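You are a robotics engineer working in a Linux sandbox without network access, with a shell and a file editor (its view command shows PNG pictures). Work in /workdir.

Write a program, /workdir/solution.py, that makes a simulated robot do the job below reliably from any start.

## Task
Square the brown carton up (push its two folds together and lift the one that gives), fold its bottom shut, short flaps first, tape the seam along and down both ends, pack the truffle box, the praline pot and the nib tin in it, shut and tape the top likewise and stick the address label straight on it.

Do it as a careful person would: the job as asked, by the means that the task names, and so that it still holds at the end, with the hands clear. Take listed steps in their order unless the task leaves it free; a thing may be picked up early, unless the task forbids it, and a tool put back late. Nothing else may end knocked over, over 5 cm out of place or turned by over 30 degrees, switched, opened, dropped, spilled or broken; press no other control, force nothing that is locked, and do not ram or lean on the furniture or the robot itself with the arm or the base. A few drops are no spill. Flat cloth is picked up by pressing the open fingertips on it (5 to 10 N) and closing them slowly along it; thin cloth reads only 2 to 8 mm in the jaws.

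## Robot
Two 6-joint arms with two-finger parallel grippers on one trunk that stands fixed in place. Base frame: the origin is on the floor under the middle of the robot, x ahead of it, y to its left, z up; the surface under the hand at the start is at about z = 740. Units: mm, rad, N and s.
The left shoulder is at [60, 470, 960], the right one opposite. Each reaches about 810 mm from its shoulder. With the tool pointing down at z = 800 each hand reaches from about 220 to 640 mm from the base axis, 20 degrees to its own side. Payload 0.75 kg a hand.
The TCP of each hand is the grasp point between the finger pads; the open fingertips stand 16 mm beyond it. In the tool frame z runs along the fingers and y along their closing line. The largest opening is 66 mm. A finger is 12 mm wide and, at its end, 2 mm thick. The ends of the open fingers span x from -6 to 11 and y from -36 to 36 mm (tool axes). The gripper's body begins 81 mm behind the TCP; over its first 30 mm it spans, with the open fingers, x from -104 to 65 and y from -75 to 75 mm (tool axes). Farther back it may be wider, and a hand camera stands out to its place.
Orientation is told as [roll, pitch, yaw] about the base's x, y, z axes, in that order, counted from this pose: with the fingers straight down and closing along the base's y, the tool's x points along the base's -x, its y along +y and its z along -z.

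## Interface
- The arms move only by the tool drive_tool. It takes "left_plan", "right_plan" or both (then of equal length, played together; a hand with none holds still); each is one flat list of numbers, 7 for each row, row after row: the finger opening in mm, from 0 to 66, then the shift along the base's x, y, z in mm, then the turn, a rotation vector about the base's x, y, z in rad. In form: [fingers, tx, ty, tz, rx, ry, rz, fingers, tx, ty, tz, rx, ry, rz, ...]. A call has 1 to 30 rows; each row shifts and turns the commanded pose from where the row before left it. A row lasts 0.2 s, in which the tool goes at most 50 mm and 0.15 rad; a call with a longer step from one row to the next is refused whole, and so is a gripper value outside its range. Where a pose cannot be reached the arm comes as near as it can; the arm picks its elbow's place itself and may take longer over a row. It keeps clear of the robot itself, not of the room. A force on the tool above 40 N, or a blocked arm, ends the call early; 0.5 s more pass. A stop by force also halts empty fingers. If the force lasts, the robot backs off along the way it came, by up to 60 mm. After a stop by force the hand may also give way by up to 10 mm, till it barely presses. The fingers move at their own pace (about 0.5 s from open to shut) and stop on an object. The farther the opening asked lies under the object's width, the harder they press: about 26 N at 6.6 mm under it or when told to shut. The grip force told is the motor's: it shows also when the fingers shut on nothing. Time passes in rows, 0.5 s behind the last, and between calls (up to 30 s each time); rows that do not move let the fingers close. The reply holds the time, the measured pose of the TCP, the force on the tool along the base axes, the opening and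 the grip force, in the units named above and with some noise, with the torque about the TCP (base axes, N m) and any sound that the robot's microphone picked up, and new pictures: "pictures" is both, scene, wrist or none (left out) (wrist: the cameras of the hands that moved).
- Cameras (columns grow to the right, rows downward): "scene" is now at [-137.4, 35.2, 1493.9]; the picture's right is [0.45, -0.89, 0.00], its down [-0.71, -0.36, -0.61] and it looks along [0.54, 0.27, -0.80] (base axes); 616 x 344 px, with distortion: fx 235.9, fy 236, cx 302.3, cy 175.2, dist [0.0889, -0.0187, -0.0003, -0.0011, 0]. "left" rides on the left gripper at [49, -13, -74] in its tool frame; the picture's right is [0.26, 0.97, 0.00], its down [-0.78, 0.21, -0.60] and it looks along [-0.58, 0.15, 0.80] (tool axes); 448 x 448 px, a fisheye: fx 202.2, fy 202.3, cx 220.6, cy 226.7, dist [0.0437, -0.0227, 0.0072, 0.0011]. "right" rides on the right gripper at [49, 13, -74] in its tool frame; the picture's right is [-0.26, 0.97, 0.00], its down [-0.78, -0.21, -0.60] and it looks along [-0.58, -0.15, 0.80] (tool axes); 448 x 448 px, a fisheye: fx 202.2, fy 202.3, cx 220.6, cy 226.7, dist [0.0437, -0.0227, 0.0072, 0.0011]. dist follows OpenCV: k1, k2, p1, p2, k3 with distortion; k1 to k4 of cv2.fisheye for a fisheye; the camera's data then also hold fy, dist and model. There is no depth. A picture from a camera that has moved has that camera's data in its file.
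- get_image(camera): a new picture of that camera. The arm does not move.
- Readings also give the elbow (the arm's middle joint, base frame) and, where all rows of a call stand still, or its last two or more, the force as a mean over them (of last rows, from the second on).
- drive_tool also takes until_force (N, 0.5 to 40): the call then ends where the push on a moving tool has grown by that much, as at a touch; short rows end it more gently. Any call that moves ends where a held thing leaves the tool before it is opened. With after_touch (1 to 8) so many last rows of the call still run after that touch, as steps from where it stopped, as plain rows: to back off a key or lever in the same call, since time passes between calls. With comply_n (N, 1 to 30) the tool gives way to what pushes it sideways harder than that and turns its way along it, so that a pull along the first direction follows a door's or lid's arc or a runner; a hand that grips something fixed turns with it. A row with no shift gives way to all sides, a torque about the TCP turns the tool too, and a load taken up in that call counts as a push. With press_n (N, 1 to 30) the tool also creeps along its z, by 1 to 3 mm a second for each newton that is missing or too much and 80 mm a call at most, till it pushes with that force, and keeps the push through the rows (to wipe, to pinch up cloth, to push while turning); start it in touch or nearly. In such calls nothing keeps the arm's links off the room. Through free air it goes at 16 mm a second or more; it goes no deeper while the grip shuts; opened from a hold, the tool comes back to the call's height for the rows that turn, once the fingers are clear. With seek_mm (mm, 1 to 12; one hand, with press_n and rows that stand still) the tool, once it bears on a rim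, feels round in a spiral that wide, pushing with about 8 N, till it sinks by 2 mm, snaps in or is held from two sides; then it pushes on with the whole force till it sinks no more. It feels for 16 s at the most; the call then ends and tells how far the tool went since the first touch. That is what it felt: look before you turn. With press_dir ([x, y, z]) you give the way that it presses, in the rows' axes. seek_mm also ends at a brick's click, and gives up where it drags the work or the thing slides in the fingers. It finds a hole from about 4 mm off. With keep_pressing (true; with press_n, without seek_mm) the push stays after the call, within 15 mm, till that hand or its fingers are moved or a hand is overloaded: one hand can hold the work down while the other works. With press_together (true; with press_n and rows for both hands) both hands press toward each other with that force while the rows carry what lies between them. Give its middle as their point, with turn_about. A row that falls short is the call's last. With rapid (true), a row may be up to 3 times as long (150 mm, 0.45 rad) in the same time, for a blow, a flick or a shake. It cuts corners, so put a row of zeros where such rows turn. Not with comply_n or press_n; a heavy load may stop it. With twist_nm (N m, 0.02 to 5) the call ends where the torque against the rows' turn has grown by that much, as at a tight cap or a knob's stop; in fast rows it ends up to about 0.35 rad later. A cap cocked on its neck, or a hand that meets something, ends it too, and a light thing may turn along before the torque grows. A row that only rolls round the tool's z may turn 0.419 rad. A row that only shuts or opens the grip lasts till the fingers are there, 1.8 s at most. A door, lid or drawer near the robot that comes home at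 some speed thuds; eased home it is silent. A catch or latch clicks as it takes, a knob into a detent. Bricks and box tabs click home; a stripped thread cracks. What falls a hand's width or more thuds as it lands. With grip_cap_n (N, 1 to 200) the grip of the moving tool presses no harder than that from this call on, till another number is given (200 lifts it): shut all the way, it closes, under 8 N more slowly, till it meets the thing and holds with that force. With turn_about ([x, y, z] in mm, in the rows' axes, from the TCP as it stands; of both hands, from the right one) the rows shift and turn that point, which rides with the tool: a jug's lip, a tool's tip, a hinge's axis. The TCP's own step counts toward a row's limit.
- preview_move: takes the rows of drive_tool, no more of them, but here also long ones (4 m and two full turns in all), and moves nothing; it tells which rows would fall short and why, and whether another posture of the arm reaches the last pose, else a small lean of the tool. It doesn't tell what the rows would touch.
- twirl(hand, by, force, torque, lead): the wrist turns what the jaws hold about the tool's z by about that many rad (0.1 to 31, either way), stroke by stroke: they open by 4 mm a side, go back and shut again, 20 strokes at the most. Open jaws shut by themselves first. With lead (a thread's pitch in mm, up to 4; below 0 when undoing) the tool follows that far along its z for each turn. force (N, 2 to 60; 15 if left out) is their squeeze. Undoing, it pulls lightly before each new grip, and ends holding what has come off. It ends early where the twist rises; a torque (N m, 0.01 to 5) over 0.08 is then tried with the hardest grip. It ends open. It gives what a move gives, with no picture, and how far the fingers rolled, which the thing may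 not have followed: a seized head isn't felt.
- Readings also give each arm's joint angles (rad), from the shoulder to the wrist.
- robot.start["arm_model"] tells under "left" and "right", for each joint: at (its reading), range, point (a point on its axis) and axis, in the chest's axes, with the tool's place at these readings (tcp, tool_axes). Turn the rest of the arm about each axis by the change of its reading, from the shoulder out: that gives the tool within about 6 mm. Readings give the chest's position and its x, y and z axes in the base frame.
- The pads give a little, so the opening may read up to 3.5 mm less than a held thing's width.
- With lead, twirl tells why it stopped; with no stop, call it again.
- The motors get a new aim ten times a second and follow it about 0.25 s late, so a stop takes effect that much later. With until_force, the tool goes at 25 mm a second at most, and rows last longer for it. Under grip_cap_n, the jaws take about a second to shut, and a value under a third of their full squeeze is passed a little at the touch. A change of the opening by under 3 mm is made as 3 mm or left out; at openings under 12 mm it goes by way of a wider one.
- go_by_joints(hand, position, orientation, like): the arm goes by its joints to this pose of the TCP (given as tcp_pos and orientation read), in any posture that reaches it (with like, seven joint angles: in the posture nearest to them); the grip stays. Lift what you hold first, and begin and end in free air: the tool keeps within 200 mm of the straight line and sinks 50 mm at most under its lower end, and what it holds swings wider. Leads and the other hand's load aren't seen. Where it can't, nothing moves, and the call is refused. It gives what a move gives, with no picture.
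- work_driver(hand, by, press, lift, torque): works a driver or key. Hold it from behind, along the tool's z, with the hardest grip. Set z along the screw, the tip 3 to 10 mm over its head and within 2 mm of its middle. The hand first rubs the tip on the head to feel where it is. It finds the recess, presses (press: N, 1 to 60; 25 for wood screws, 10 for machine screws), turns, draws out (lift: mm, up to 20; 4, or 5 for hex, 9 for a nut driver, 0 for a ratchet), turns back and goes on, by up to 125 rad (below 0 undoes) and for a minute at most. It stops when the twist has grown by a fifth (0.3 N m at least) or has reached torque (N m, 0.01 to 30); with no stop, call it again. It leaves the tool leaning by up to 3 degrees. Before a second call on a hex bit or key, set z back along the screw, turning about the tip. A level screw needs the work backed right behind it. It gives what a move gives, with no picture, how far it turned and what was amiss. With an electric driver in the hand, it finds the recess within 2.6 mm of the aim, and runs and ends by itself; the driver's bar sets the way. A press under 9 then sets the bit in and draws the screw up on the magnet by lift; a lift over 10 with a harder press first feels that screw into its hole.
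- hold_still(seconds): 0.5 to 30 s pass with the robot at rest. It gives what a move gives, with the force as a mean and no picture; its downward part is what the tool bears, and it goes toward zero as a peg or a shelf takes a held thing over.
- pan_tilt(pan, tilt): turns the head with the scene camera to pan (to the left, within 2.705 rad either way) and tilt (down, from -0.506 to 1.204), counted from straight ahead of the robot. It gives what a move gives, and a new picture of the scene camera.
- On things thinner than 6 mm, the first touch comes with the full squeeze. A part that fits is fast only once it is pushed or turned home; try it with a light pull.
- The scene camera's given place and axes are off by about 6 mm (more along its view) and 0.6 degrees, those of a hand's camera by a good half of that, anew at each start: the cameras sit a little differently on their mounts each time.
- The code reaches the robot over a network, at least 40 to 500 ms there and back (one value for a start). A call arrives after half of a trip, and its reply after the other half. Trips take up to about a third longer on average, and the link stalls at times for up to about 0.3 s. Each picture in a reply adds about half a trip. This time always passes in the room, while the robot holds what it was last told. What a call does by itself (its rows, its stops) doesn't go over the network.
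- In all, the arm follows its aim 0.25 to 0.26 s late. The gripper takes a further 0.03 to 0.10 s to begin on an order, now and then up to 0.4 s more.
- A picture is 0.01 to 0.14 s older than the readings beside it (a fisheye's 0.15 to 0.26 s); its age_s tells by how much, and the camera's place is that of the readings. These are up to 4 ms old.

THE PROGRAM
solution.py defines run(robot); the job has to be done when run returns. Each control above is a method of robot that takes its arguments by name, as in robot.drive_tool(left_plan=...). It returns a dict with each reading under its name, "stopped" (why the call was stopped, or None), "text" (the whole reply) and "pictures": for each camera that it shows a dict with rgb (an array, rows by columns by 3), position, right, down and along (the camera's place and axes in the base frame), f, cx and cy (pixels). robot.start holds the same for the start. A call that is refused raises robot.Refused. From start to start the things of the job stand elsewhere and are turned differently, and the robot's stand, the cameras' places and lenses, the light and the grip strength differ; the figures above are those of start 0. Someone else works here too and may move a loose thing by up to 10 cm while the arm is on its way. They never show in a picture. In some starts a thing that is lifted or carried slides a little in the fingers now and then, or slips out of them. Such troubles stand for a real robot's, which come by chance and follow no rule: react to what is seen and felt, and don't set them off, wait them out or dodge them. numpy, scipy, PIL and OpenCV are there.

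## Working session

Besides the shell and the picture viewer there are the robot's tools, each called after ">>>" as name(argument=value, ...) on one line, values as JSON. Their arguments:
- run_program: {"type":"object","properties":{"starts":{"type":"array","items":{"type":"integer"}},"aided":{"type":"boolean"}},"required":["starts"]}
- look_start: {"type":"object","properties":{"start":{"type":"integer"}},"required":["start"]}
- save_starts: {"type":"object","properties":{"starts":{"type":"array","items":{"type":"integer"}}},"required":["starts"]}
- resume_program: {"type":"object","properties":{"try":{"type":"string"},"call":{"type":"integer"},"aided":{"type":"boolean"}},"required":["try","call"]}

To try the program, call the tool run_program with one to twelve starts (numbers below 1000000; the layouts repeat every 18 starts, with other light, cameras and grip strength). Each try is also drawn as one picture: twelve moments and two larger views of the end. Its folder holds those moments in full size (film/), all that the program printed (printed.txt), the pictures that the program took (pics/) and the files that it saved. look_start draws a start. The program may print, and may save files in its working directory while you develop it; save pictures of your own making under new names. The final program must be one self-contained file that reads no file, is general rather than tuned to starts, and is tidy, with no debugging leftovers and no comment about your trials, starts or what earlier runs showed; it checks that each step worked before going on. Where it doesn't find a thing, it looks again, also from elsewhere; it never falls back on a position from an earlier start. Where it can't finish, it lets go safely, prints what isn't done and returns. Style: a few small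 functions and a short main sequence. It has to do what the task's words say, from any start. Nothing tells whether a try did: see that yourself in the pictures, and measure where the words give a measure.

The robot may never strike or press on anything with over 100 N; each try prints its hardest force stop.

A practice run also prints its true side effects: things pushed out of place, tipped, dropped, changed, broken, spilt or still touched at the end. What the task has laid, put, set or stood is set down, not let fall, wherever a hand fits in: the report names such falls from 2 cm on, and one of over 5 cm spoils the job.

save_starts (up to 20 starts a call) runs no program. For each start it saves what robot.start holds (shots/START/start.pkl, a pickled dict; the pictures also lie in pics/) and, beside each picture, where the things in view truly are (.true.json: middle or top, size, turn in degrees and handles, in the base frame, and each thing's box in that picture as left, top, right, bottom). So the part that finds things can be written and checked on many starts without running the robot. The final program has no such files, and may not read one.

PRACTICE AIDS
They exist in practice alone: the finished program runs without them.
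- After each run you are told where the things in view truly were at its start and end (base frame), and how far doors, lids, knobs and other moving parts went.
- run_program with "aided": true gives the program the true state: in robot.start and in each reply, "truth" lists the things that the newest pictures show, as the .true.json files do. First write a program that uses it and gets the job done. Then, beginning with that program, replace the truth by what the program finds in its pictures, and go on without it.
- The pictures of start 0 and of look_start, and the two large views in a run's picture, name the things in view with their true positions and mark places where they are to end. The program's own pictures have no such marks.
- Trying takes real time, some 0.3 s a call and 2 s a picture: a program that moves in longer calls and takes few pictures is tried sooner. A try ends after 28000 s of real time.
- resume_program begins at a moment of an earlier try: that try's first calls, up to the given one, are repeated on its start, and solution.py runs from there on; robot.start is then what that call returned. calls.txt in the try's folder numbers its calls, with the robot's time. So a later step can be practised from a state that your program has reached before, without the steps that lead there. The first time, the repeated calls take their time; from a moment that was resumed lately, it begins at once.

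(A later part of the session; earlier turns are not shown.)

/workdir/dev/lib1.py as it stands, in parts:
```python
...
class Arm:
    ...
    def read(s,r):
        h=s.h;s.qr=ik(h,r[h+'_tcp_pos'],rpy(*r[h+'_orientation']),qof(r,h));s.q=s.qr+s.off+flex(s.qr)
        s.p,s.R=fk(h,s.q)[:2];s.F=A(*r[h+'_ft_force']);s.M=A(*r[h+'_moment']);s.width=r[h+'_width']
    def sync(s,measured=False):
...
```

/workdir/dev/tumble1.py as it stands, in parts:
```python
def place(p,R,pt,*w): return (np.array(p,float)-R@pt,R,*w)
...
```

View /tmp/m.png

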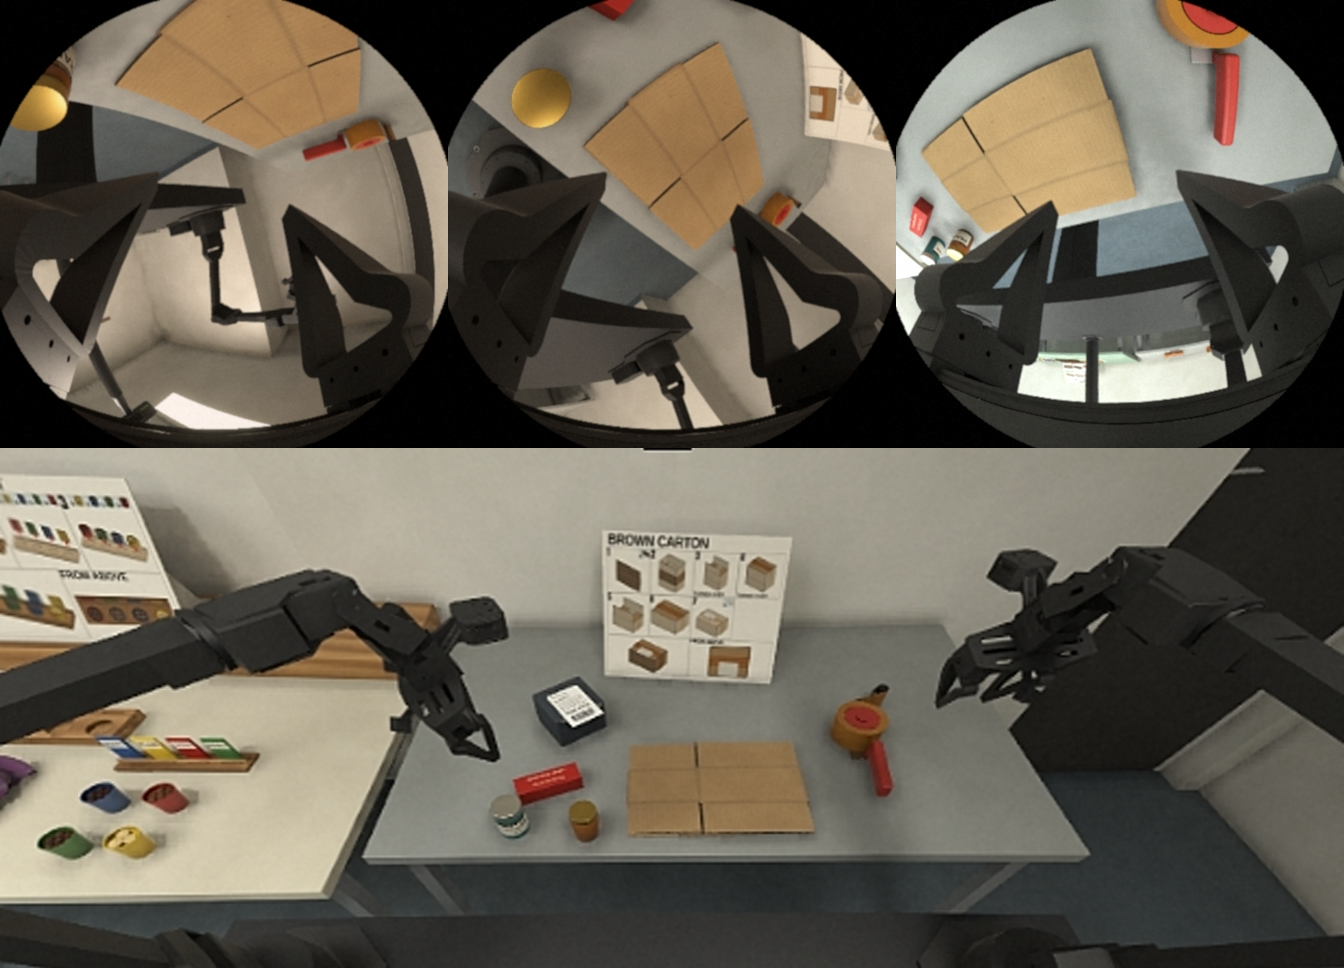

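```bash
mkdir -p /workdir/fin && cd /workdir/fin && cat > 1_kin.py <<'E'
"""Sets up, packs, tapes and labels a shipping carton with two arms. Units: mm, N; angles as noted."""
import cv2
import numpy as np
from scipy.ndimage import map_coordinates
from scipy.spatial.transform import Rotation

X, Y, Z = np.eye(3)
FLAT = X + Y
TABLE = 740.0
HANDS = {"left": -1, "right": 1}
rad, norm = np.radians, np.linalg.norm


class Trouble(Exception):
    """A step did not come out as it should."""


def require(condition, complaint):
    if not condition:
        raise Trouble(complaint)


# ---------------------------------------------------------------- geometry

def vec(*values):
    return np.array(values, float)


def unit(v):
    return v / norm(v, axis=-1, keepdims=True)


def grid(*axes):
    return np.stack(np.meshgrid(*axes, indexing="ij"), -1).reshape(-1, len(axes)).astype(float)


def turn(rotvec):
    return cv2.Rodrigues(np.array(rotvec, float))[0]


def rotvec(R):
    return Rotation.from_matrix(R).as_rotvec()


def wrap(angle, period=2 * np.pi):
    return (angle + period / 2) % period - period / 2


def level(azimuth):
    return vec(np.cos(rad(azimuth)), np.sin(rad(azimuth)), 0)


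def heading(v):
    return np.degrees(np.arctan2(v[1], v[0]))


def yawed(azimuth):
    return turn(Z * rad(azimuth))


def frame(z, y):
    return np.c_[np.cross(y, z), y, z]


DOWN = frame(-Z, Y)


def lean(azimuth, tilt, roll=0):
    """Fingers down, tipped towards an azimuth (degrees); at roll 0 they close along a level line."""
    return yawed(azimuth) @ turn(-Y * rad(tilt)) @ DOWN @ yawed(roll)


# ---------------------------------------------------------------- arm model

UPPER, BEND, FORE, HAND = 305.9, 0.1961, 300.0, 200.0
LOWEST = vec(-3.054, -1.815, 0.25, -3.054, -1.832, -3.054)
HIGHEST = vec(3.054, 1.2217, 2.9, 3.054, 2.199, 3.054)


def shoulder(hand):
    return vec(60, -470 * HANDS[hand], 960)


def chain(hand, q):
    """Points on the six joint axes and the TCP, the axes, and the tool's orientation."""
    side = HANDS[hand]
    waist = turn(Z * side * q[0])
    forearm = waist @ turn(Y * (q[1] + q[2]))
    rolled = forearm @ turn(Z * side * q[3])
    R = rolled @ turn(Y * q[4]) @ turn(Z * side * q[5])
    base = shoulder(hand)
    elbow = base + waist @ turn(Y * (q[1] + BEND))[:, 2] * UPPER
    wrist = elbow + forearm[:, 2] * FORE
    axes = [Z * side, waist[:, 1], waist[:, 1], forearm[:, 2] * side, rolled[:, 1], R[:, 2] * side]
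    return np.array([base, base, elbow, elbow, wrist, wrist, wrist + R[:, 2] * HAND]), np.array(axes), R


def forward(hand, q):
    points, _, R = chain(hand, q)
    return points[-1], R


def inverse(hand, p, R, near=None):
    """Joint angles for a pose: the wrist posture nearest to `near`, else the one bent forwards."""
    side, reach = HANDS[hand], p - R[:, 2] * HAND - shoulder(hand)
    waist, d = np.arctan2(reach[1], reach[0]), np.clip(norm(reach), 20, UPPER + FORE - 0.01)
    lift = np.arccos(reach[2] / norm(reach)) - np.arccos((UPPER ** 2 + d * d - FORE ** 2) / (2 * UPPER * d)) - BEND
    elbow = np.pi - np.arccos((UPPER ** 2 + FORE ** 2 - d * d) / (2 * UPPER * FORE)) + BEND
    M = (turn(Z * waist) @ turn(Y * (lift + elbow))).T @ R
    q = vec(side * waist, lift, elbow, side * np.arctan2(M[1, 2], M[0, 2]), np.arccos(np.clip(M[2, 2], -1, 1)),
            side * np.arctan2(M[2, 1], -M[2, 0]))
    if near is None:
        return q
    flipped = q * vec(1, 1, 1, 1, -1, 1) + vec(0, 0, 0, np.pi, 0, np.pi)
    return min((near + wrap(option - near) for option in (q, flipped)), key=lambda option: abs(option - near).sum())


def margin(q):
    return np.minimum(q - LOWEST, HIGHEST - q).min()


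def torques(hand, q, force, point):
    """Joint torques (N m) of a force at a point given in the tool's axes."""
    points, axes, R = chain(hand, q)
    return (np.cross(axes, points[-1] + R @ point - points[:-1]) @ force) / 1000


def levers(q):
    upper, fore, rise = np.sin(q[1] + BEND), np.sin(q[1] + q[2]), np.cos(q[1] + q[2])
    hand = np.sin(q[4]) * np.cos(q[3]) * rise + np.cos(q[4]) * fore
    return upper, fore, hand, -np.sin(q[4]) * np.sin(q[3]) * fore, np.cos(q[4]) * np.cos(q[3]) * fore + np.sin(q[4]) * rise


def flex(q):
    """How far the links' own weight bends each joint beyond its reading."""
    upper, fore, hand, roll, pitch = levers(q)
    return vec(0, -7.3 * upper - 3.6 * fore - 2.6 * hand, -8 * fore + 3.4 * hand, -3 * roll, -3 * pitch, 0) / 1000


def sag(q):
    """How far each joint's reading comes to rest from its command."""
    upper, fore, hand, roll, _ = levers(q)
    return vec(0, upper + 17.5 * fore + 1.2 * hand, 10.2 * fore + 10 * hand, 9 * roll, 0, 0) / 1000


def tool_pose(reply, hand):
    return vec(*reply[hand + "_tcp_pos"]), Rotation.from_euler("xyz", reply[hand + "_orientation"]).as_matrix() @ DOWN


def joint_reading(reply, hand):
    return inverse(hand, *tool_pose(reply, hand), np.delete(vec(*reply[hand + "_joint angles"]), 2))


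E
cat > 2_shapes.py <<'E'
# ---------------------------------------------------------------- the things, as sets of convex solids

CORNERS = grid((-1, 1), (-1, 1), (-1, 1))
WALLS = ("left", "right", "front", "back")
BOTTOM, TOP = -1, 1
DIM = dict(long=108., short=73., ll=38., sl=38., wall=48., t=2., wl=0.)


def block(middle, *halves):
    return middle + CORNERS @ np.array(halves, float)


def drum(middle, radius, half_height):
    return middle + np.array([level(a) * radius + Z * z * half_height for a in range(0, 360, 15) for z in (-1, 1)])


class Carton:
    """Own axes: towards the left wall, the back wall and the top. `place` is x, y, yaw and the corners' angle."""
    colour = "card"

    def __init__(self, x, y, yaw):
        self.place = vec(x, y, yaw, 2)
        self.flaps = {(wall, end): 0.0 for wall in WALLS for end in (BOTTOM, TOP)}
        self.up = None

    @property
    def pose(self):
        x, y, yaw, corner = self.place
        along = level(yaw)
        if self.up is None:
            return vec(x, y, TABLE + 4 + 75 * np.sin(rad(corner))), np.c_[along, Z, np.cross(along, Z)]
        height = 50 if self.flaps["front", -self.up] > 45 else 124
        return vec(x, y, TABLE + height), np.c_[along, np.cross(Z * self.up, along), Z * self.up]

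    def wall(self, name):
        """Middle, outward normal, direction of the flaps' creases and half length."""
        p, R = self.pose
        across = R @ level(180 - self.place[3])
        sign = 1 if name in ("left", "back") else -1
        if name in ("left", "right"):
            out = np.cross(across, R[:, 2]) * sign
            return p + R[:, 0] * 110 * sign + out * 2, out, across, 75
        return p + (across * 75 + R[:, 1] * 2) * sign, R[:, 1] * sign, R[:, 0], 110

    def on_flap(self, name, end, radius, angle, off=0):
        """A point `off` outside a flap's middle line, when that is folded by `angle` degrees."""
        middle, out, _, half = self.wall(name)
        axis, cos, sin = self.pose[1][:, 2] * end, np.cos(rad(angle)), np.sin(rad(angle))
        return middle + axis * (48 if half > 100 else 44) + (axis * cos - out * sin) * radius + (axis * sin + out * cos) * off

    def solids(self):
        solids, axis = [], self.pose[1][:, 2]
        for name in WALLS:
            middle, out, crease, half = self.wall(name)
            solids.append(block(middle, crease * (half + DIM['wl']), out * DIM['t'], axis * DIM['wall']))
            for end in (BOTTOM, TOP):
                span = axis * end * np.cos(rad(self.flaps[name, end])) - out * np.sin(rad(self.flaps[name, end]))
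                pivot = middle + axis * end * (48 if half > 100 else 44)
                n = DIM['ll'] if half > 100 else DIM['sl']
                solids.append(block(pivot + span * n, crease * (DIM['long'] if half > 100 else DIM['short']), span * n, np.cross(span, crease) * DIM['t']))
        return solids


E
cat > 3_vision.py <<'E'
# ---------------------------------------------------------------- vision

class View:
    """A picture whose camera is placed by the current calibration (joint offsets, then mount turn and shift)."""

    def __init__(self, name, picture, reply, calibration):
        self.name, self.picture, self.calibration = name, picture, calibration
        self.mount = vec(*picture["position"]), np.c_[picture["right"], picture["down"], picture["along"]]
        if name != "scene":
            p, R = tool_pose(reply, name)
            self.q, self.mount = joint_reading(reply, name), ((self.mount[0] - p) @ R, R.T @ self.mount[1])
        self.rgb = cv2.GaussianBlur(picture["rgb"].astype(np.float32) + 2, (0, 0), 0.6)
        self.rgb /= self.table_colour()

    @property
    def pose(self):
        fix = self.calibration[self.name]
        p, R = self.mount[0] + self.mount[1] @ fix[9:], self.mount[1] @ turn(fix[6:9])
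        if self.name == "scene":
            return p, R
        tcp, tool = forward(self.name, self.q + fix[:6] + flex(self.q))
        return tcp + tool @ p, tool @ R

    def project(self, points):
        c, (p, R) = self.picture, self.pose
        local, k = (points - p) @ R, c["dist"]
        r = norm(local[..., :2], axis=-1, keepdims=True) + 1e-9
        angle = np.arctan2(r, local[..., 2:])
        if c["model"] == "fisheye":
            t = np.minimum(angle, 1.7)
            xy = local[..., :2] / r * t * np.polyval([*k[::-1], 1], t * t)
        else:
            t = np.tan(np.minimum(angle, 1.1))
            xy = local[..., :2] / r * t
            xy = xy * (np.polyval([k[4], k[1], k[0], 1], t * t) + 2 * xy @ [[k[3]], [k[2]]]) + t * t * [k[3], k[2]]
        return xy * [c["f"], c["fy"]] + [c["cx"], c["cy"]]

    def table_colour(self):
        rgb = sample(self.rgb, self.project(grid(range(280, 760, 12), range(-600, 420, 12), [TABLE])))
        rgb = rgb[(rgb.min(1) > 60) & (rgb.min(1) > 0.72 * rgb.max(1))]
        return np.median(rgb, 0) if len(rgb) > 30 else vec(140, 145, 148)

    def likeness(self, colour):
        """How much each pixel looks like a material, from 0 to 1."""
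        red, green, blue = np.moveaxis(np.log(self.rgb), -1, 0)
        warm, ruddy = red - blue, red - green
        tests = {"card": [(warm - 0.33) / 0.45, (0.42 - ruddy) / 0.15, (1.15 - warm) / 0.3],
                 "taped": [(warm - 0.33) / 0.45, (0.9 - ruddy) / 0.3]}[colour]
        return np.clip(0.5 + np.min(tests + [(green + 1.5) / 0.4], 0), 0, 1)


def sample(image, pixels):
    flat = pixels.reshape(-1, 2)[:, ::-1].T
    layers = [map_coordinates(layer, flat, order=1) for layer in np.moveaxis(np.atleast_3d(image), -1, 0)]
    return np.stack(layers, -1).reshape(pixels.shape[:-1] + image.shape[2:])


def outline(view, solids):
    """Points on the solids' common outline, as (corner, corner, share) rows, and their outward normals in the picture."""
    eye, corners, first = view.pose[0], np.vstack(solids), 0
    cover, marks = np.zeros(np.multiply(view.rgb.shape[:2], 2), np.uint8), []
    for solid in solids:
        look = unit(solid.mean(0) - eye)
        side = unit(np.cross(look, vec(0.6, 0.8, 0.01)))
        local = (solid - eye) @ frame(look, side)
        ring = first + cv2.convexHull(np.float32(local[:, :2] / np.maximum(local[:, 2:], 1)), returnPoints=False)[:, 0]
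        rim = np.array([(a, b, share) for a, b in zip(ring, np.roll(ring, -1))
                        for count in [1 + int(norm(corners[a] - corners[b]) / 7)] for share in np.arange(count + 1) / (count + 1)])
        cv2.fillPoly(cover, [np.int32(view.project(between(corners, rim)) * 32)], 1, shift=4)
        marks.append(rim[rim[:, 2] > 0])
        first += len(solid)
    marks = np.vstack(marks)
    pixels = view.project(between(corners, marks))
    along = unit(view.project(between(corners, marks + [0, 0, 0.01])) - pixels + 1e-9)
    normals = along[:, ::-1] * [1, -1]
    free = (sample(cover, (pixels + normals * 1.2) * 2) == 0) & (sample(cover, (pixels + normals * 4) * 2) == 0)
    return marks[free], normals[free]


def between(corners, marks):
    share = marks[:, 2:]
    return corners[marks[:, 0].astype(int)] * (1 - share) + corners[marks[:, 1].astype(int)] * share


def match(view, thing, reach):
    """Pairs outline points with the nearest edge of the thing's colour that nothing dark hides."""
    solids = thing.solids()
    marks, normals = outline(view, solids)
    pixels, steps = view.project(between(np.vstack(solids), marks)), np.arange(-reach - 3, reach + 3.1, 0.5)
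    probes = pixels[:, None] + normals[:, None] * steps[:, None]
    like, light = sample(view.likeness(thing.colour), probes), sample(view.rgb[..., 1], probes)
    inner, outer = like[:, 6:-7], like[:, 7:-6]
    edge = (inner >= 0.5) & (outer < 0.5) & (like[:, 3:-10] > 0.6) & (like[:, 10:-3] < 0.4) & (light[:, 13:] > 0.45)
    offsets = np.where(edge, steps[6:-7] + 0.5 * (inner - 0.5) / np.maximum(inner - outer, 1e-6), np.inf)
    offset = offsets[np.arange(len(marks)), abs(offsets).argmin(1)]
    found = np.isfinite(offset)
    return marks[found], pixels[found] + normals[found] * offset[found, None], normals[found]


def adjust(views, thing, unknowns, reaches):
    """Fits (array, prior value, prior spread) unknowns in place so that the outline meets the pictures' edges."""
    slots = [(array, i, prior[i], spread[i]) for array, prior, spread in unknowns for i in np.flatnonzero(spread)]

    def misfit():
        corners = np.vstack(thing.solids())
        return np.concatenate([((view.project(between(corners, marks)) - pixels) * normals).sum(1)
                               for view, (marks, pixels, normals) in zip(views, matches)])

    for reach in reaches:
        matches = [match(view, thing, reach) for view in views]
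        errors, slopes = misfit(), []
        for array, i, _, spread in slots:
            array[i] += spread / 1000
            slopes.append((misfit() - errors) * 1000)
            array[i] -= spread / 1000
        slopes, drift = np.array(slopes), vec(*[(array[i] - prior) / spread for array, i, prior, spread in slots])
        step = 0 * drift
        for _ in range(5):
            weighted = slopes * (1 / reach / (1 + ((errors + step @ slopes) / (reach / 4)) ** 2))
            step = -np.linalg.solve(weighted @ slopes.T + np.eye(len(slots)), weighted @ errors + drift)
        for (array, i, _, spread), change in zip(slots, step):
            array[i] += change * spread
    return misfit()


E
cat > /workdir/dev/v.py <<'E'
# offline access to the final modules
import glob,pickle,sys,os,time
for f in sorted(glob.glob('/workdir/fin/[0-9]*.py')): exec(compile(open(f).read(),f,'exec'))
np.set_printoptions(precision=2,suppress=True,linewidth=180)
def load(run): return pickle.load(open(sorted(glob.glob('/workdir/runs/'+run+'*'))[-1]+'/log.pkl','rb'))
def truths(L):
    T={}
    for r in L:
        for t in r.get('truth') or []: T[t['name']]=t
    return T
def newcal(): return {n:np.zeros(12) for n in('left','right','scene')}
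def draw(view,thing,reach=3,k=2):
    im=cv2.resize(view.picture['rgb'][:,:,::-1],None,fx=k,fy=k,interpolation=cv2.INTER_CUBIC);S=thing.solids();m,n=outline(view,S)
    for u in view.project(between(np.vstack(S),m)): cv2.circle(im,tuple(np.int32((u+.5)*k)),1,(255,0,0),-1)
    for u in match(view,thing,reach)[1]: cv2.circle(im,tuple(np.int32((u+.5)*k)),1,(0,255,0),-1)
    return im
def mont(ims,n=3,S=440,f='/tmp/m.png'):
    ims=[cv2.resize(i,(S,int(S*ims[0].shape[0]/ims[0].shape[1])),interpolation=cv2.INTER_AREA) for i in ims]
    while len(ims)%n: ims.append(ims[0]*0)
    cv2.imwrite(f,np.vstack([np.hstack(ims[i:i+n]) for i in range(0,len(ims),n)]))
E
cat > /tmp/c1.py <<'E'
exec(open('/workdir/dev/v.py').read())
def flatview(run):
    L=load(run);T=truths(L);t=T['brown carton left wall'];b=T['brown carton back wall'];d=vec(*t['centre'])-b['centre']
    yaw=np.mean([heading(vec(*T['brown carton %s top flap'%n]['handles'][0])-T['brown carton %s bottom flap'%n]['pivot'])+90 for n in('left','back','front')])
    c=(vec(*t['centre'])+b['centre'])/2-level(yaw)*17.5
    C=Carton(c[0],c[1],yaw);cal=newcal()
    V=[View(n,p,r['of'],cal) for r in L if 'of' in r for n,p in r['pictures'].items()]
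    S=[View('scene',r['pictures']['scene'],r,cal) for r in L[1:] if 'scene' in (r.get('pictures') or {})]
    return C,cal,V,S
SP=vec(*[.04]*6,*[.005]*3,2.5,2.5,2.5)
if __name__=='__main__':
  for run in('064_start0','064_start5','064_start4'):
    C,cal,V,S=flatview(run);print(run,C.place);t0=time.time()
    for h in HANDS:
        W=[v for v in V if v.name==h]
        e=adjust(W,C,[(cal[h],np.zeros(12),SP)],(30,20,10,5,3,2,2));print(h,len(e),np.median(abs(e)).round(2),e.std().round(2),np.degrees(cal[h][:9]),cal[h][9:],time.time()-t0)
    pickle.dump(cal,open('/tmp/cal_%s.pkl'%run,'wb'))
  mont([draw(v,C) for v in V[::7]])
E
python3 /tmp/c1.py
```

```text
064_start0 [ 480. -130.   90.    2.]
left 3093 0.61 0.87 [ 0.37  0.92  0.07  0.84 -2.48  2.12 -0.36  0.25  0.19] [-3.34  1.67 -8.38] 1.7087290287017822
right 3170 0.38 0.62 [ 1.44  0.88 -0.42 -4.8   0.98 -1.11  0.06  0.15  0.02] [ 5.7  -0.41  3.06] 3.3921875953674316
064_start5 [ 507.61 -128.     90.36    2.  ]
left 3582 0.4 0.62 [-0.89  0.79 -0.02  2.14  1.45 -0.46 -0.19  0.23  0.22] [-1.68 -1.11 -0.59] 1.4531173706054688
right 3826 0.4 0.7 [-0.81  0.28  0.1   2.28  0.67 -2.04 -0.16 -0.35 -0.35] [ 3.49  2.26 -4.57] 3.0000925064086914
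064_start4 [ 384.18 -222.61  102.15    2.  ]
left 3268 0.45 0.7 [ 1.45  0.94 -0.1  -4.11 -0.52 -3.22 -0.73  0.23  0.19] [ 1.65  3.57 -1.51] 1.431882619857788
right 2698 0.59 0.84 [-0.08  0.88 -0.17  1.02 -0.12  3.14 -0.06 -0.05 -0.01] [ 1.62  2.64 -2.14] 2.87988018989563
```

View /tmp/m.png

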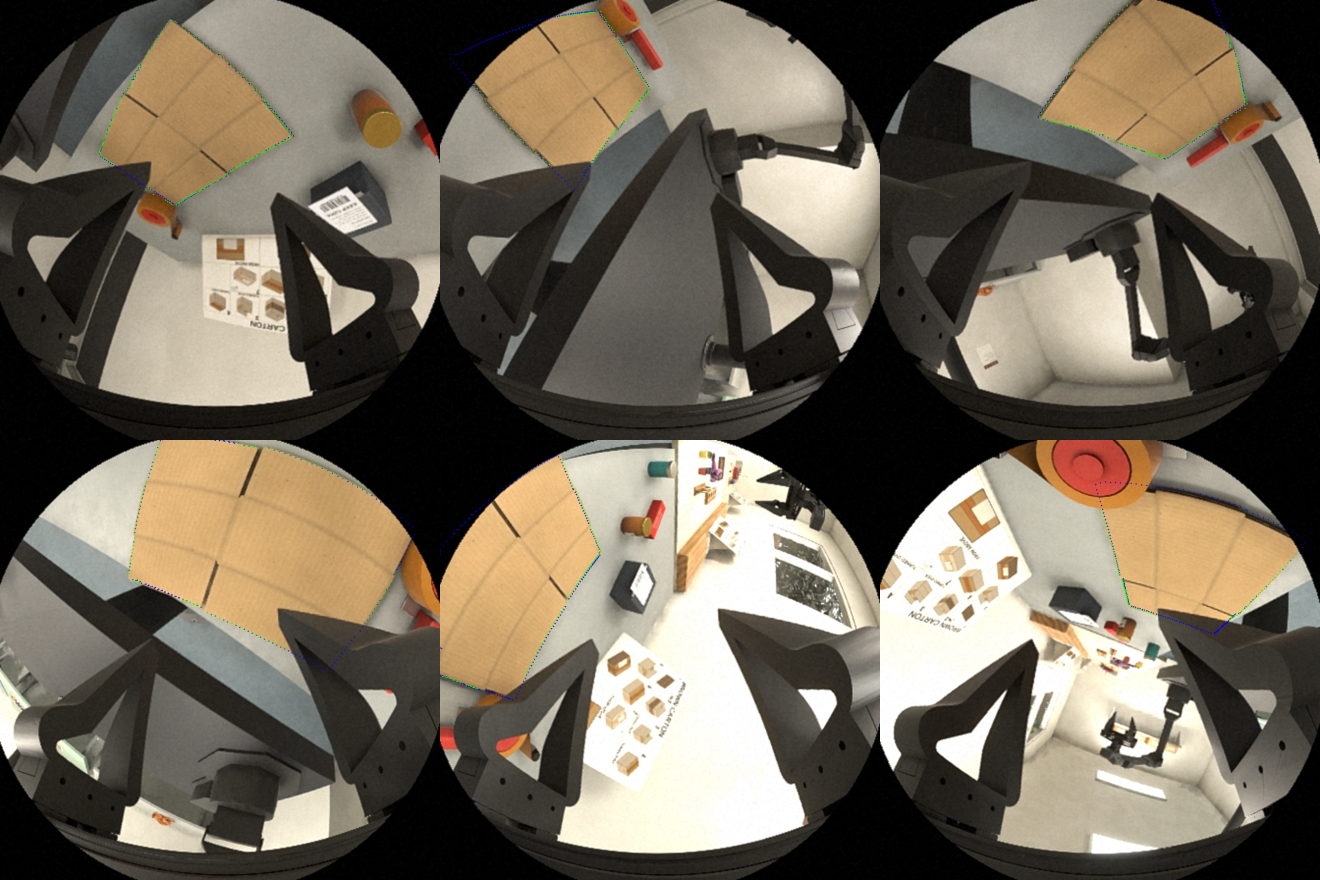

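```bash
cd /workdir && cat > /tmp/c2.py <<'E'
src=open('/tmp/c1.py').read();exec(src[:src.index("if __name__")])
D=[]
for run in('064_start0','064_start5','064_start4'):
    C,cal,V,S=flatview(run);L=[r for r in load(run) if 'of' in r]
    for h in HANDS:
        W=[v for v in V if v.name==h];adjust(W,C,[(cal[h],np.zeros(12),SP)],(30,20,10,5,3,2,2))
    for v,r in zip(V,L):
        keep=cal[v.name].copy();sp=vec(*[0]*6,*[.02]*3,8,8,8);adjust([v],C,[(cal[v.name],keep,sp)],(4,3,2));m=match(v,C,2);cal[v.name][:]=keep
        v.picture={k:x for k,x in v.picture.items() if k!='rgb'}
        o=r['of'];D.append(dict(run=run,h=v.name,q=v.q,mount=v.mount,pic=v.picture,m=m,place=C.place.copy(),cal=keep,dir=o['dir_'+v.name],qc=o['qc_'+v.name],F=o[v.name+'_ft_force'],M=o[v.name+'_moment']))
pickle.dump(D,open('/workdir/dev/caldata.pkl','wb'))
E
python3 /tmp/c2.py; cat > /tmp/c3.py <<'E'
exec(open('/workdir/dev/v.py').read())
D=pickle.load(open('/workdir/dev/caldata.pkl','rb'));D=[d for d in D if len(d['m'][0])>40]
G=sorted({(d['run'],d['h']) for d in D});RUNS=sorted({d['run'] for d in D})
class V0(View):
    def __init__(s,d): s.picture=d['pic']
    pose=None
DIM0=dict(DIM);flex0=flex
def model(spec):
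    "spec: name -> (scope, spreads)"
    P={};sl=[]
    for n,(scope,sp) in spec.items():
        for k in {'all':[0],'arm':G,'run':RUNS,'hand':list(HANDS)}[scope]:
            P[n,k]=np.zeros(len(sp))
            sl+=[(n,k,i,s) for i,s in enumerate(sp) if s]
    def get(n,d):
        if n not in spec: return np.zeros(12)
        return P[n,{'all':0,'arm':(d['run'],d['h']),'run':d['run'],'hand':d['h']}[spec[n][0]]]
    for g in G: P['cal',g][:]=[d for d in D if (d['run'],d['h'])==g][0]['cal']
    cache={}
    def pose(d):
        global UPPER,FORE,HAND,BEND
        q=d['q'];a,b,t,r,w=levers(q);fix=get('cal',d);g=get('g',d)
        dq=fix[:6]+flex0(q)*(1+get('gs',d)[:6])+vec(0,g[0]*a+g[1]*b+g[2]*t,g[3]*b+g[4]*t,g[5]*r,g[6]*w,0)+get('back',d)[:6]*d['dir']+get('sin',d)[:6]*np.sin(q)+get('cos',d)[:6]*(np.cos(q)-1)+get('gain',d)[:6]*q
        dq=dq+get('play',d)[:6]*np.tanh(vec(0,1,b+t*.5,r,w,0)/.1)
        l=get('len',d);UPPER,FORE,HAND,BEND=305.9+l[0],300+l[1],200.,.1961;p,R=forward(d['h'],q+dq);UPPER,FORE=305.9,300.
        bs=get('base',d);sh=shoulder(d['h']);Rb=turn(vec(*bs[3:5],0));p=sh+Rb@(p-sh)+bs[:3];R=Rb@R
        return p,R
    def res(d):
        m=get('dim',d);key=(d['run'],*m,*get('pl',d))
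        if key not in cache:
            for k,x in zip(DIM0,m): DIM[k]=DIM0[k]+x
            cache[key]=np.vstack(Carton(*(d['place'][:3]+get('pl',d)[:3])).solids())
        p,R=pose(d);fix=get('cal',d);v=V0(d);mo=d['mount'];v.pose=(p+R@(mo[0]+mo[1]@fix[9:]),R@mo[1]@turn(fix[6:9]))
        ln=get('lens',d);v.picture=dict(d['pic']);v.picture['f']*=1+ln[0];v.picture['fy']*=1+ln[0]
        mk,px,n=d['m'];return ((v.project(between(cache[key],mk))-px)*n).sum(1)+get('bias',d)[0]
    for it in range(4):
        H=np.eye(len(sl));gr=vec(*[P[n,k][i]/s for n,k,i,s in sl]);E=[]
        for d in D:
            e=res(d);E.append(e);idx=[j for j,(n,k,i,s) in enumerate(sl) if P[n,k] is get(n,d)];J=[]
            for j in idx: n,k,i,s=sl[j];P[n,k][i]+=s/1000;J.append((res(d)-e)*1000);P[n,k][i]-=s/1000
            J=np.array(J);W=J*(.5/(1+(e/.7)**2));H[np.ix_(idx,idx)]+=W@J.T;gr[idx]+=W@e
        for (n,k,i,s),x in zip(sl,-np.linalg.solve(H,gr)): P[n,k][i]+=x*s
    E=np.concatenate([res(d) for d in D]);print(list(spec)[2:],'median %.3f rms %.3f'%(np.median(abs(E)),E.std()));return P
B={'cal':('arm',[.04]*6+[.005]*3+[2.5]*3),'pl':('run',[.4,.4,.1]),'dim':('all',[2,2,1,1,1,.5,2]),'bias':('all',[.5])}
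def show(P,n,f=1):
    for (m,k),x in P.items():
        if m==n: print('   ',n,k,x*f)
if __name__=='__main__':
    P=model(B);show(P,'dim');show(P,'bias')
    for n,s,f in(('g',('all',[.01]*7),1000),('back',('all',[.005]*6),1000),('back',('arm',[.005]*6),1000),('play',('arm',[.005]*6),1000),('len',('arm',[3,3]),1),('base',('arm',[3,3,3,.01,.01]),1),('gain',('arm',[.01]*6),1000),('sin',('arm',[.01]*6),1000),('lens',('arm',[.01]),1000)):
        P=model({**B,n:s});show(P,n,f)
E
time python3 /tmp/c3.py
```

```text
['dim', 'bias'] median 0.339 rms 0.610
    dim 0 [-0.53 -0.12  0.12  0.26 -0.28 -0.48  1.29]
    bias 0 [-0.72]
['dim', 'bias', 'g'] median 0.263 rms 0.503
    g 0 [ 7.51  5.72  3.23  4.86 -2.94  4.91  3.67]
['dim', 'bias', 'back'] median 0.329 rms 0.599
    back 0 [-0.1   0.26  0.05 -0.08  0.5  -0.49]
['dim', 'bias', 'back'] median 0.315 rms 0.565
    back ('064_start0', 'left') [ 0.72  0.7  -0.12 -1.31  1.42 -1.86]
    back ('064_start0', 'right') [-0.54 -0.16  0.11 -0.19 -0.85 -0.82]
    back ('064_start4', 'left') [-0.38  0.65  0.44  0.79  0.21  0.52]
    back ('064_start4', 'right') [ 0.45  0.45 -0.07 -0.4   0.71 -0.96]
    back ('064_start5', 'left') [-0.15  0.89  0.73  0.52  1.17 -0.06]
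    back ('064_start5', 'right') [-0.24  0.01 -0.24  0.12  0.23 -0.47]
['dim', 'bias', 'play'] median 0.324 rms 0.593
    play ('064_start0', 'left') [ 0.    0.31 -0.05  1.34 -0.06  0.  ]
    play ('064_start0', 'right') [ 0.    0.23 -0.11  1.46  2.1   0.  ]
    play ('064_start4', 'left') [ 0.    0.31 -0.08  1.71  0.44  0.  ]
    play ('064_start4', 'right') [ 0.    0.18 -0.07  2.43  1.01  0.  ]
    play ('064_start5', 'left') [ 0.    0.33 -0.1  -0.76  0.47  0.  ]
    play ('064_start5', 'right') [ 0.    0.14 -0.02  0.61  0.09  0.  ]
['dim', 'bias', 'len'] median 0.298 rms 0.545
    len ('064_start0', 'left') [-1.87 -5.09]
    len ('064_start0', 'right') [-0.03 -0.29]
    len ('064_start4', 'left') [ 0.92 -3.54]
    len ('064_start4', 'right') [-3.17 -2.38]
    len ('064_start5', 'left') [ 0.98 -4.15]
    len ('064_start5', 'right') [-1.73 -2.02]
['dim', 'bias', 'base'] median 0.246 rms 0.479
    base ('064_start0', 'left') [-14.32   3.54   1.27   0.01   0.  ]
    base ('064_start0', 'right') [-0.54  1.89  0.2  -0.01  0.  ]
    base ('064_start4', 'left') [-3.26  0.39  1.42  0.01  0.  ]
    base ('064_start4', 'right') [-6.82 -0.53 -0.33 -0.    0.  ]
    base ('064_start5', 'left') [-2.87  2.65  3.8   0.01 -0.  ]
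    base ('064_start5', 'right') [-0.77 -4.18  1.57  0.    0.01]
['dim', 'bias', 'gain'] median 0.275 rms 0.492
    gain ('064_start0', 'left') [10.18  8.59 -4.88 -2.47  1.45 -0.  ]
    gain ('064_start0', 'right') [-4.6  -8.67 -7.77 -1.12 -4.81 -0.97]
    gain ('064_start4', 'left') [-3.56 -1.85 -8.15  0.3  -5.14  0.64]
    gain ('064_start4', 'right') [ 4.1   1.17 -4.12 -3.28 -0.29  1.2 ]
    gain ('064_start5', 'left') [-0.79 -1.53 -6.2   0.04 -0.03  0.3 ]
    gain ('064_start5', 'right') [-0.24 -0.29 -2.4  -0.22  1.85  0.1 ]
['dim', 'bias', 'sin'] median 0.268 rms 0.491
    sin ('064_start0', 'left') [19.57 16.73 -3.46 -5.03  6.74 -0.54]
    sin ('064_start0', 'right') [-1.71 -1.25 11.46 -2.19 -2.92 -1.24]
    sin ('064_start4', 'left') [2.09 9.06 7.04 0.09 1.38 2.01]
    sin ('064_start4', 'right') [ 7.25  6.72 -0.12 -6.09  8.96  1.81]
    sin ('064_start5', 'left') [ 5.24  5.81 -2.2   0.68  7.04  0.52]
    sin ('064_start5', 'right') [ 3.62  3.69 -0.6  -0.54  5.55 -0.63]
['dim', 'bias', 'lens'] median 0.339 rms 0.604
    lens ('064_start0', 'left') [-2.14]
    lens ('064_start0', 'right') [-3.82]
    lens ('064_start4', 'left') [0.73]
    lens ('064_start4', 'right') [2.86]
    lens ('064_start5', 'left') [-1.7]
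    lens ('064_start5', 'right') [-8.09]
real	0m30.062s
user	0m29.568s
sys	0m0.070s
```

```bash
cd /workdir && cat > /tmp/c4.py <<'E'
src=open('/tmp/c3.py').read();exec(src[:src.index("if __name__")])
flex0=lambda q:0*q
B['bias']=('arm',[1.])
P=model(B);show(P,'dim');show(P,'bias')
for k,x in P.items():
    if k[0]=='cal': print(k[1],np.degrees(x[:9]),x[9:])
for n,s,f in(('g',('all',[.01]*7),1000),('back',('all',[.005]*6),1000),('play',('all',[.005]*6),1000),('len',('arm',[3,3]),1),('base',('arm',[3,3,3,.01,.01]),1),('gain',('arm',[.01]*6),1000)):
    P=model({**B,n:s});show(P,n,f)
E
time python3 /tmp/c4.py
```

```text
['dim', 'bias'] median 0.260 rms 0.490
    dim 0 [-0.66 -0.47  0.05  0.19 -0.42 -0.94  1.15]
    bias ('064_start0', 'left') [-1.28]
    bias ('064_start0', 'right') [-0.41]
    bias ('064_start4', 'left') [-0.41]
    bias ('064_start4', 'right') [-0.76]
    bias ('064_start5', 'left') [-0.66]
    bias ('064_start5', 'right') [-0.84]
('064_start0', 'left') [ 0.44  0.31 -0.    0.94 -2.8   2.21 -0.02  0.1   0.04] [-1.31  0.66 -1.22]
('064_start0', 'right') [ 1.12  0.06 -0.18 -4.71  0.72 -0.99  0.08  0.2   0.02] [ 4.98 -1.97  4.5 ]
('064_start4', 'left') [ 1.32  0.27 -0.17 -4.09 -0.78 -3.01 -0.73  0.22  0.21] [1.53 1.97 1.14]
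('064_start4', 'right') [-0.03  0.34 -0.34  0.94 -0.56  3.06 -0.36  0.1   0.12] [ 0.59 -0.67 -0.52]
('064_start5', 'left') [-0.82  0.07  0.01  2.18  1.16 -0.29 -0.06  0.21  0.18] [-1.3  -1.34  2.22]
('064_start5', 'right') [-0.7  -0.21  0.08  2.25  0.37 -1.85 -0.15 -0.28 -0.26] [ 2.02  1.38 -2.27]
['dim', 'bias', 'g'] median 0.260 rms 0.484
    g 0 [ 0.48  2.8   0.94 -3.62  0.14  1.97  0.7 ]
['dim', 'bias', 'back'] median 0.258 rms 0.488
    back 0 [-0.06  0.09  0.17 -0.12  0.12  0.09]
['dim', 'bias', 'play'] median 0.259 rms 0.488
    play 0 [ 0.    0.17 -0.13  0.48  0.21  0.  ]
['dim', 'bias', 'len'] median 0.253 rms 0.470
    len ('064_start0', 'left') [-2.68 -2.4 ]
    len ('064_start0', 'right') [2.93 2.74]
    len ('064_start4', 'left') [1.03 0.68]
    len ('064_start4', 'right') [-1.33 -0.56]
    len ('064_start5', 'left') [ 0.23 -0.26]
    len ('064_start5', 'right') [0.1  0.99]
['dim', 'bias', 'base'] median 0.200 rms 0.420
    base ('064_start0', 'left') [-11.13   0.57  -1.3    0.    -0.  ]
    base ('064_start0', 'right') [ 3.49  3.98 -2.01 -0.   -0.  ]
    base ('064_start4', 'left') [-0.64 -2.07 -2.44 -0.   -0.  ]
    base ('064_start4', 'right') [-4.12  0.23 -1.04  0.   -0.  ]
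    base ('064_start5', 'left') [ 0.52  0.96 -0.18 -0.   -0.01]
    base ('064_start5', 'right') [ 3.06 -2.05 -0.43  0.01  0.01]
['dim', 'bias', 'gain'] median 0.244 rms 0.458
    gain ('064_start0', 'left') [10.42  8.01  0.97 -2.2   3.43 -0.12]
    gain ('064_start0', 'right') [-3.05 -4.27  0.7  -0.44 -2.69 -0.53]
    gain ('064_start4', 'left') [-0.5   2.81  1.75 -0.03 -1.3   0.45]
    gain ('064_start4', 'right') [ 3.47  3.11  0.92 -1.51  0.66  0.82]
    gain ('064_start5', 'left') [-0.64  0.34  0.56  0.05  1.17  0.37]
    gain ('064_start5', 'right') [0.18 2.31 4.35 0.4  3.18 0.1 ]
real	0m19.966s
user	0m19.719s
sys	0m0.075s
```

```bash
cd /workdir && cat > /tmp/c4.py <<'E'
src=open('/tmp/c3.py').read();exec(src[:src.index("if __name__")])
flex0=lambda q:0*q
B['bias']=('arm',[1.]);B['base']=('arm',[5,5,5,.01,.01])
P=model(B);show(P,'dim');show(P,'bias');show(P,'base',vec(1,1,1,1000,1000))
for k,x in P.items():
    if k[0]=='cal': print(k[1],np.degrees(x[:9]),x[9:])
for n,s,f in(('g',('all',[.01]*7),1000),('back',('all',[.005]*6),1000),('play',('all',[.005]*6),1000),('len',('arm',[3,3]),1),('gain',('arm',[.01]*6),1000)):
    P=model({**B,n:s});show(P,n,f)
E
python3 /tmp/c4.py; cat > /tmp/c5.py <<'E'
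src=open('/tmp/c1.py').read();exec(src[:src.index("if __name__")])
for run in('064_start0','064_start5'):
    C,cal,V,S=flatview(run)
    for h in HANDS:
        W=[v for v in V if v.name==h][::3];adjust(W,C,[(cal[h],np.zeros(12),SP)],(30,20,10,5,3,2,2));Q=[]
        for v in W:
            m,px,n=match(v,C,2);Q.append(sample(v.rgb,px[:,None]+n[:,None]*np.arange(-6,7)[:,None]))
        Q=np.vstack(Q);print(run,h,'warm',np.median(np.log(Q[...,0]/Q[...,2]),0),'\n   ruddy',np.median(np.log(Q[...,0]/Q[...,1]),0),'\n   G',np.median(Q[...,1],0))
E
python3 /tmp/c5.py
```

```text
['dim', 'bias', 'base'] median 0.200 rms 0.420
    dim 0 [-0.63 -0.32  0.1   0.27 -0.46 -1.03  1.25]
    bias ('064_start0', 'left') [-0.89]
    bias ('064_start0', 'right') [-0.97]
    bias ('064_start4', 'left') [-0.53]
    bias ('064_start4', 'right') [-0.78]
    bias ('064_start5', 'left') [-0.63]
    bias ('064_start5', 'right') [-0.91]
    base ('064_start0', 'left') [-12.27   0.1   -1.56   2.57  -1.1 ]
    base ('064_start0', 'right') [ 3.83  3.65 -2.03 -4.94 -1.68]
    base ('064_start4', 'left') [-0.79 -2.23 -2.66 -0.75 -1.23]
    base ('064_start4', 'right') [-4.3   0.23 -1.13  1.21 -0.99]
    base ('064_start5', 'left') [ 0.43  0.86 -0.21 -1.11 -6.75]
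    base ('064_start5', 'right') [ 3.25 -2.2  -0.44  7.82  5.98]
('064_start0', 'left') [-0.36 -0.02 -0.08  0.92 -2.87  2.08  0.09  0.03 -0.  ] [-0.57  0.12  0.33]
('064_start0', 'right') [ 1.5  -0.05 -0.01 -4.77  0.87 -0.92  0.02  0.15  0.  ] [ 5.4  -0.72  3.45]
('064_start4', 'left') [ 1.38  0.02  0.06 -4.14 -0.73 -3.07 -0.68  0.2   0.19] [1.73 2.73 0.64]
('064_start4', 'right') [-0.34  0.24 -0.34  0.95 -0.57  3.02 -0.33  0.1   0.12] [ 0.55 -0.72 -0.26]
('064_start5', 'left') [-0.74  0.45 -0.13  2.22  1.14 -0.2  -0.07  0.2   0.18] [-1.29 -1.33  2.34]
('064_start5', 'right') [-0.63 -0.32  0.18  2.21  0.36 -1.94 -0.13 -0.24 -0.23] [ 1.72  1.28 -2.  ]
['dim', 'bias', 'base', 'g'] median 0.198 rms 0.416
    g 0 [ 0.56  4.56  1.42 -4.76 -0.7   1.46  0.6 ]
['dim', 'bias', 'base', 'back'] median 0.198 rms 0.419
    back 0 [-0.12  0.02  0.09 -0.14  0.03  0.07]
['dim', 'bias', 'base', 'play'] median 0.198 rms 0.419
    play 0 [ 0.    0.15 -0.09  0.56  0.15  0.  ]
['dim', 'bias', 'base', 'len'] median 0.197 rms 0.418
    len ('064_start0', 'left') [ 0.64 -0.25]
    len ('064_start0', 'right') [-0.35 -0.  ]
    len ('064_start4', 'left') [2.16 0.67]
    len ('064_start4', 'right') [-0.45 -0.02]
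    len ('064_start5', 'left') [0.71 0.28]
    len ('064_start5', 'right') [-0.67 -0.64]
['dim', 'bias', 'base', 'gain'] median 0.193 rms 0.411
    gain ('064_start0', 'left') [ 4.41  5.86  3.31 -0.97  3.52  0.28]
    gain ('064_start0', 'right') [ 0.28 -2.28 -0.73 -1.44 -1.33 -0.41]
    gain ('064_start4', 'left') [-0.78  2.46  1.05  0.3  -0.38  0.37]
    gain ('064_start4', 'right') [0.34 2.55 0.83 0.46 1.09 0.48]
    gain ('064_start5', 'left') [ 0.23  0.34  1.33 -0.15  1.44  0.46]
    gain ('064_start5', 'right') [-0.83  0.06 -1.23 -0.88 -1.46  0.42]
064_start0 left warm [ 0.47  0.47  0.47  0.47  0.45  0.41  0.33  0.21  0.09  0.02 -0.01 -0.02 -0.02] 
   ruddy [ 0.19  0.19  0.19  0.19  0.18  0.17  0.14  0.09  0.04  0.01 -0.01 -0.01 -0.01] 
   G [1.   1.01 1.01 1.01 1.   1.   0.99 0.98 0.98 1.   1.02 1.03 1.04]
064_start0 right warm [ 0.48  0.48  0.48  0.47  0.46  0.42  0.33  0.2   0.08  0.01 -0.01 -0.01   nan] 
   ruddy [ 0.19  0.19  0.19  0.19  0.19  0.17  0.14  0.09  0.04  0.01 -0.   -0.01   nan] 
   G [0.92 0.92 0.92 0.92 0.91 0.91 0.91 0.89 0.89 0.92 0.93 0.94 0.96]
064_start5 left warm [ 0.51  0.5   0.5   0.49  0.47  0.43  0.33  0.2   0.09  0.02 -0.01 -0.01 -0.02] 
   ruddy [ 0.2   0.2   0.2   0.2   0.19  0.17  0.14  0.09  0.04  0.01 -0.   -0.   -0.  ] 
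   G [0.97 0.97 0.97 0.97 0.97 0.96 0.95 0.95 0.95 0.96 0.98 1.   1.02]
064_start5 right warm [0.5  0.49 0.49 0.48 0.47 0.42 0.33 0.21 0.09 0.03 0.    nan  nan] 
   ruddy [ 0.19  0.19  0.19  0.19  0.18  0.17  0.14  0.09  0.04  0.01 -0.     nan   nan] 
   G [0.95 0.95 0.95 0.94 0.93 0.92 0.91 0.9  0.91 0.94 0.97 0.99 1.  ]/tmp/c5.py:8: RuntimeWarning: invalid value encountered in divide
  Q=np.vstack(Q);print(run,h,'warm',np.median(np.log(Q[...,0]/Q[...,2]),0),'\n   ruddy',np.median(np.log(Q[...,0]/Q[...,1]),0),'\n   G',np.median(Q[...,1],0))
```

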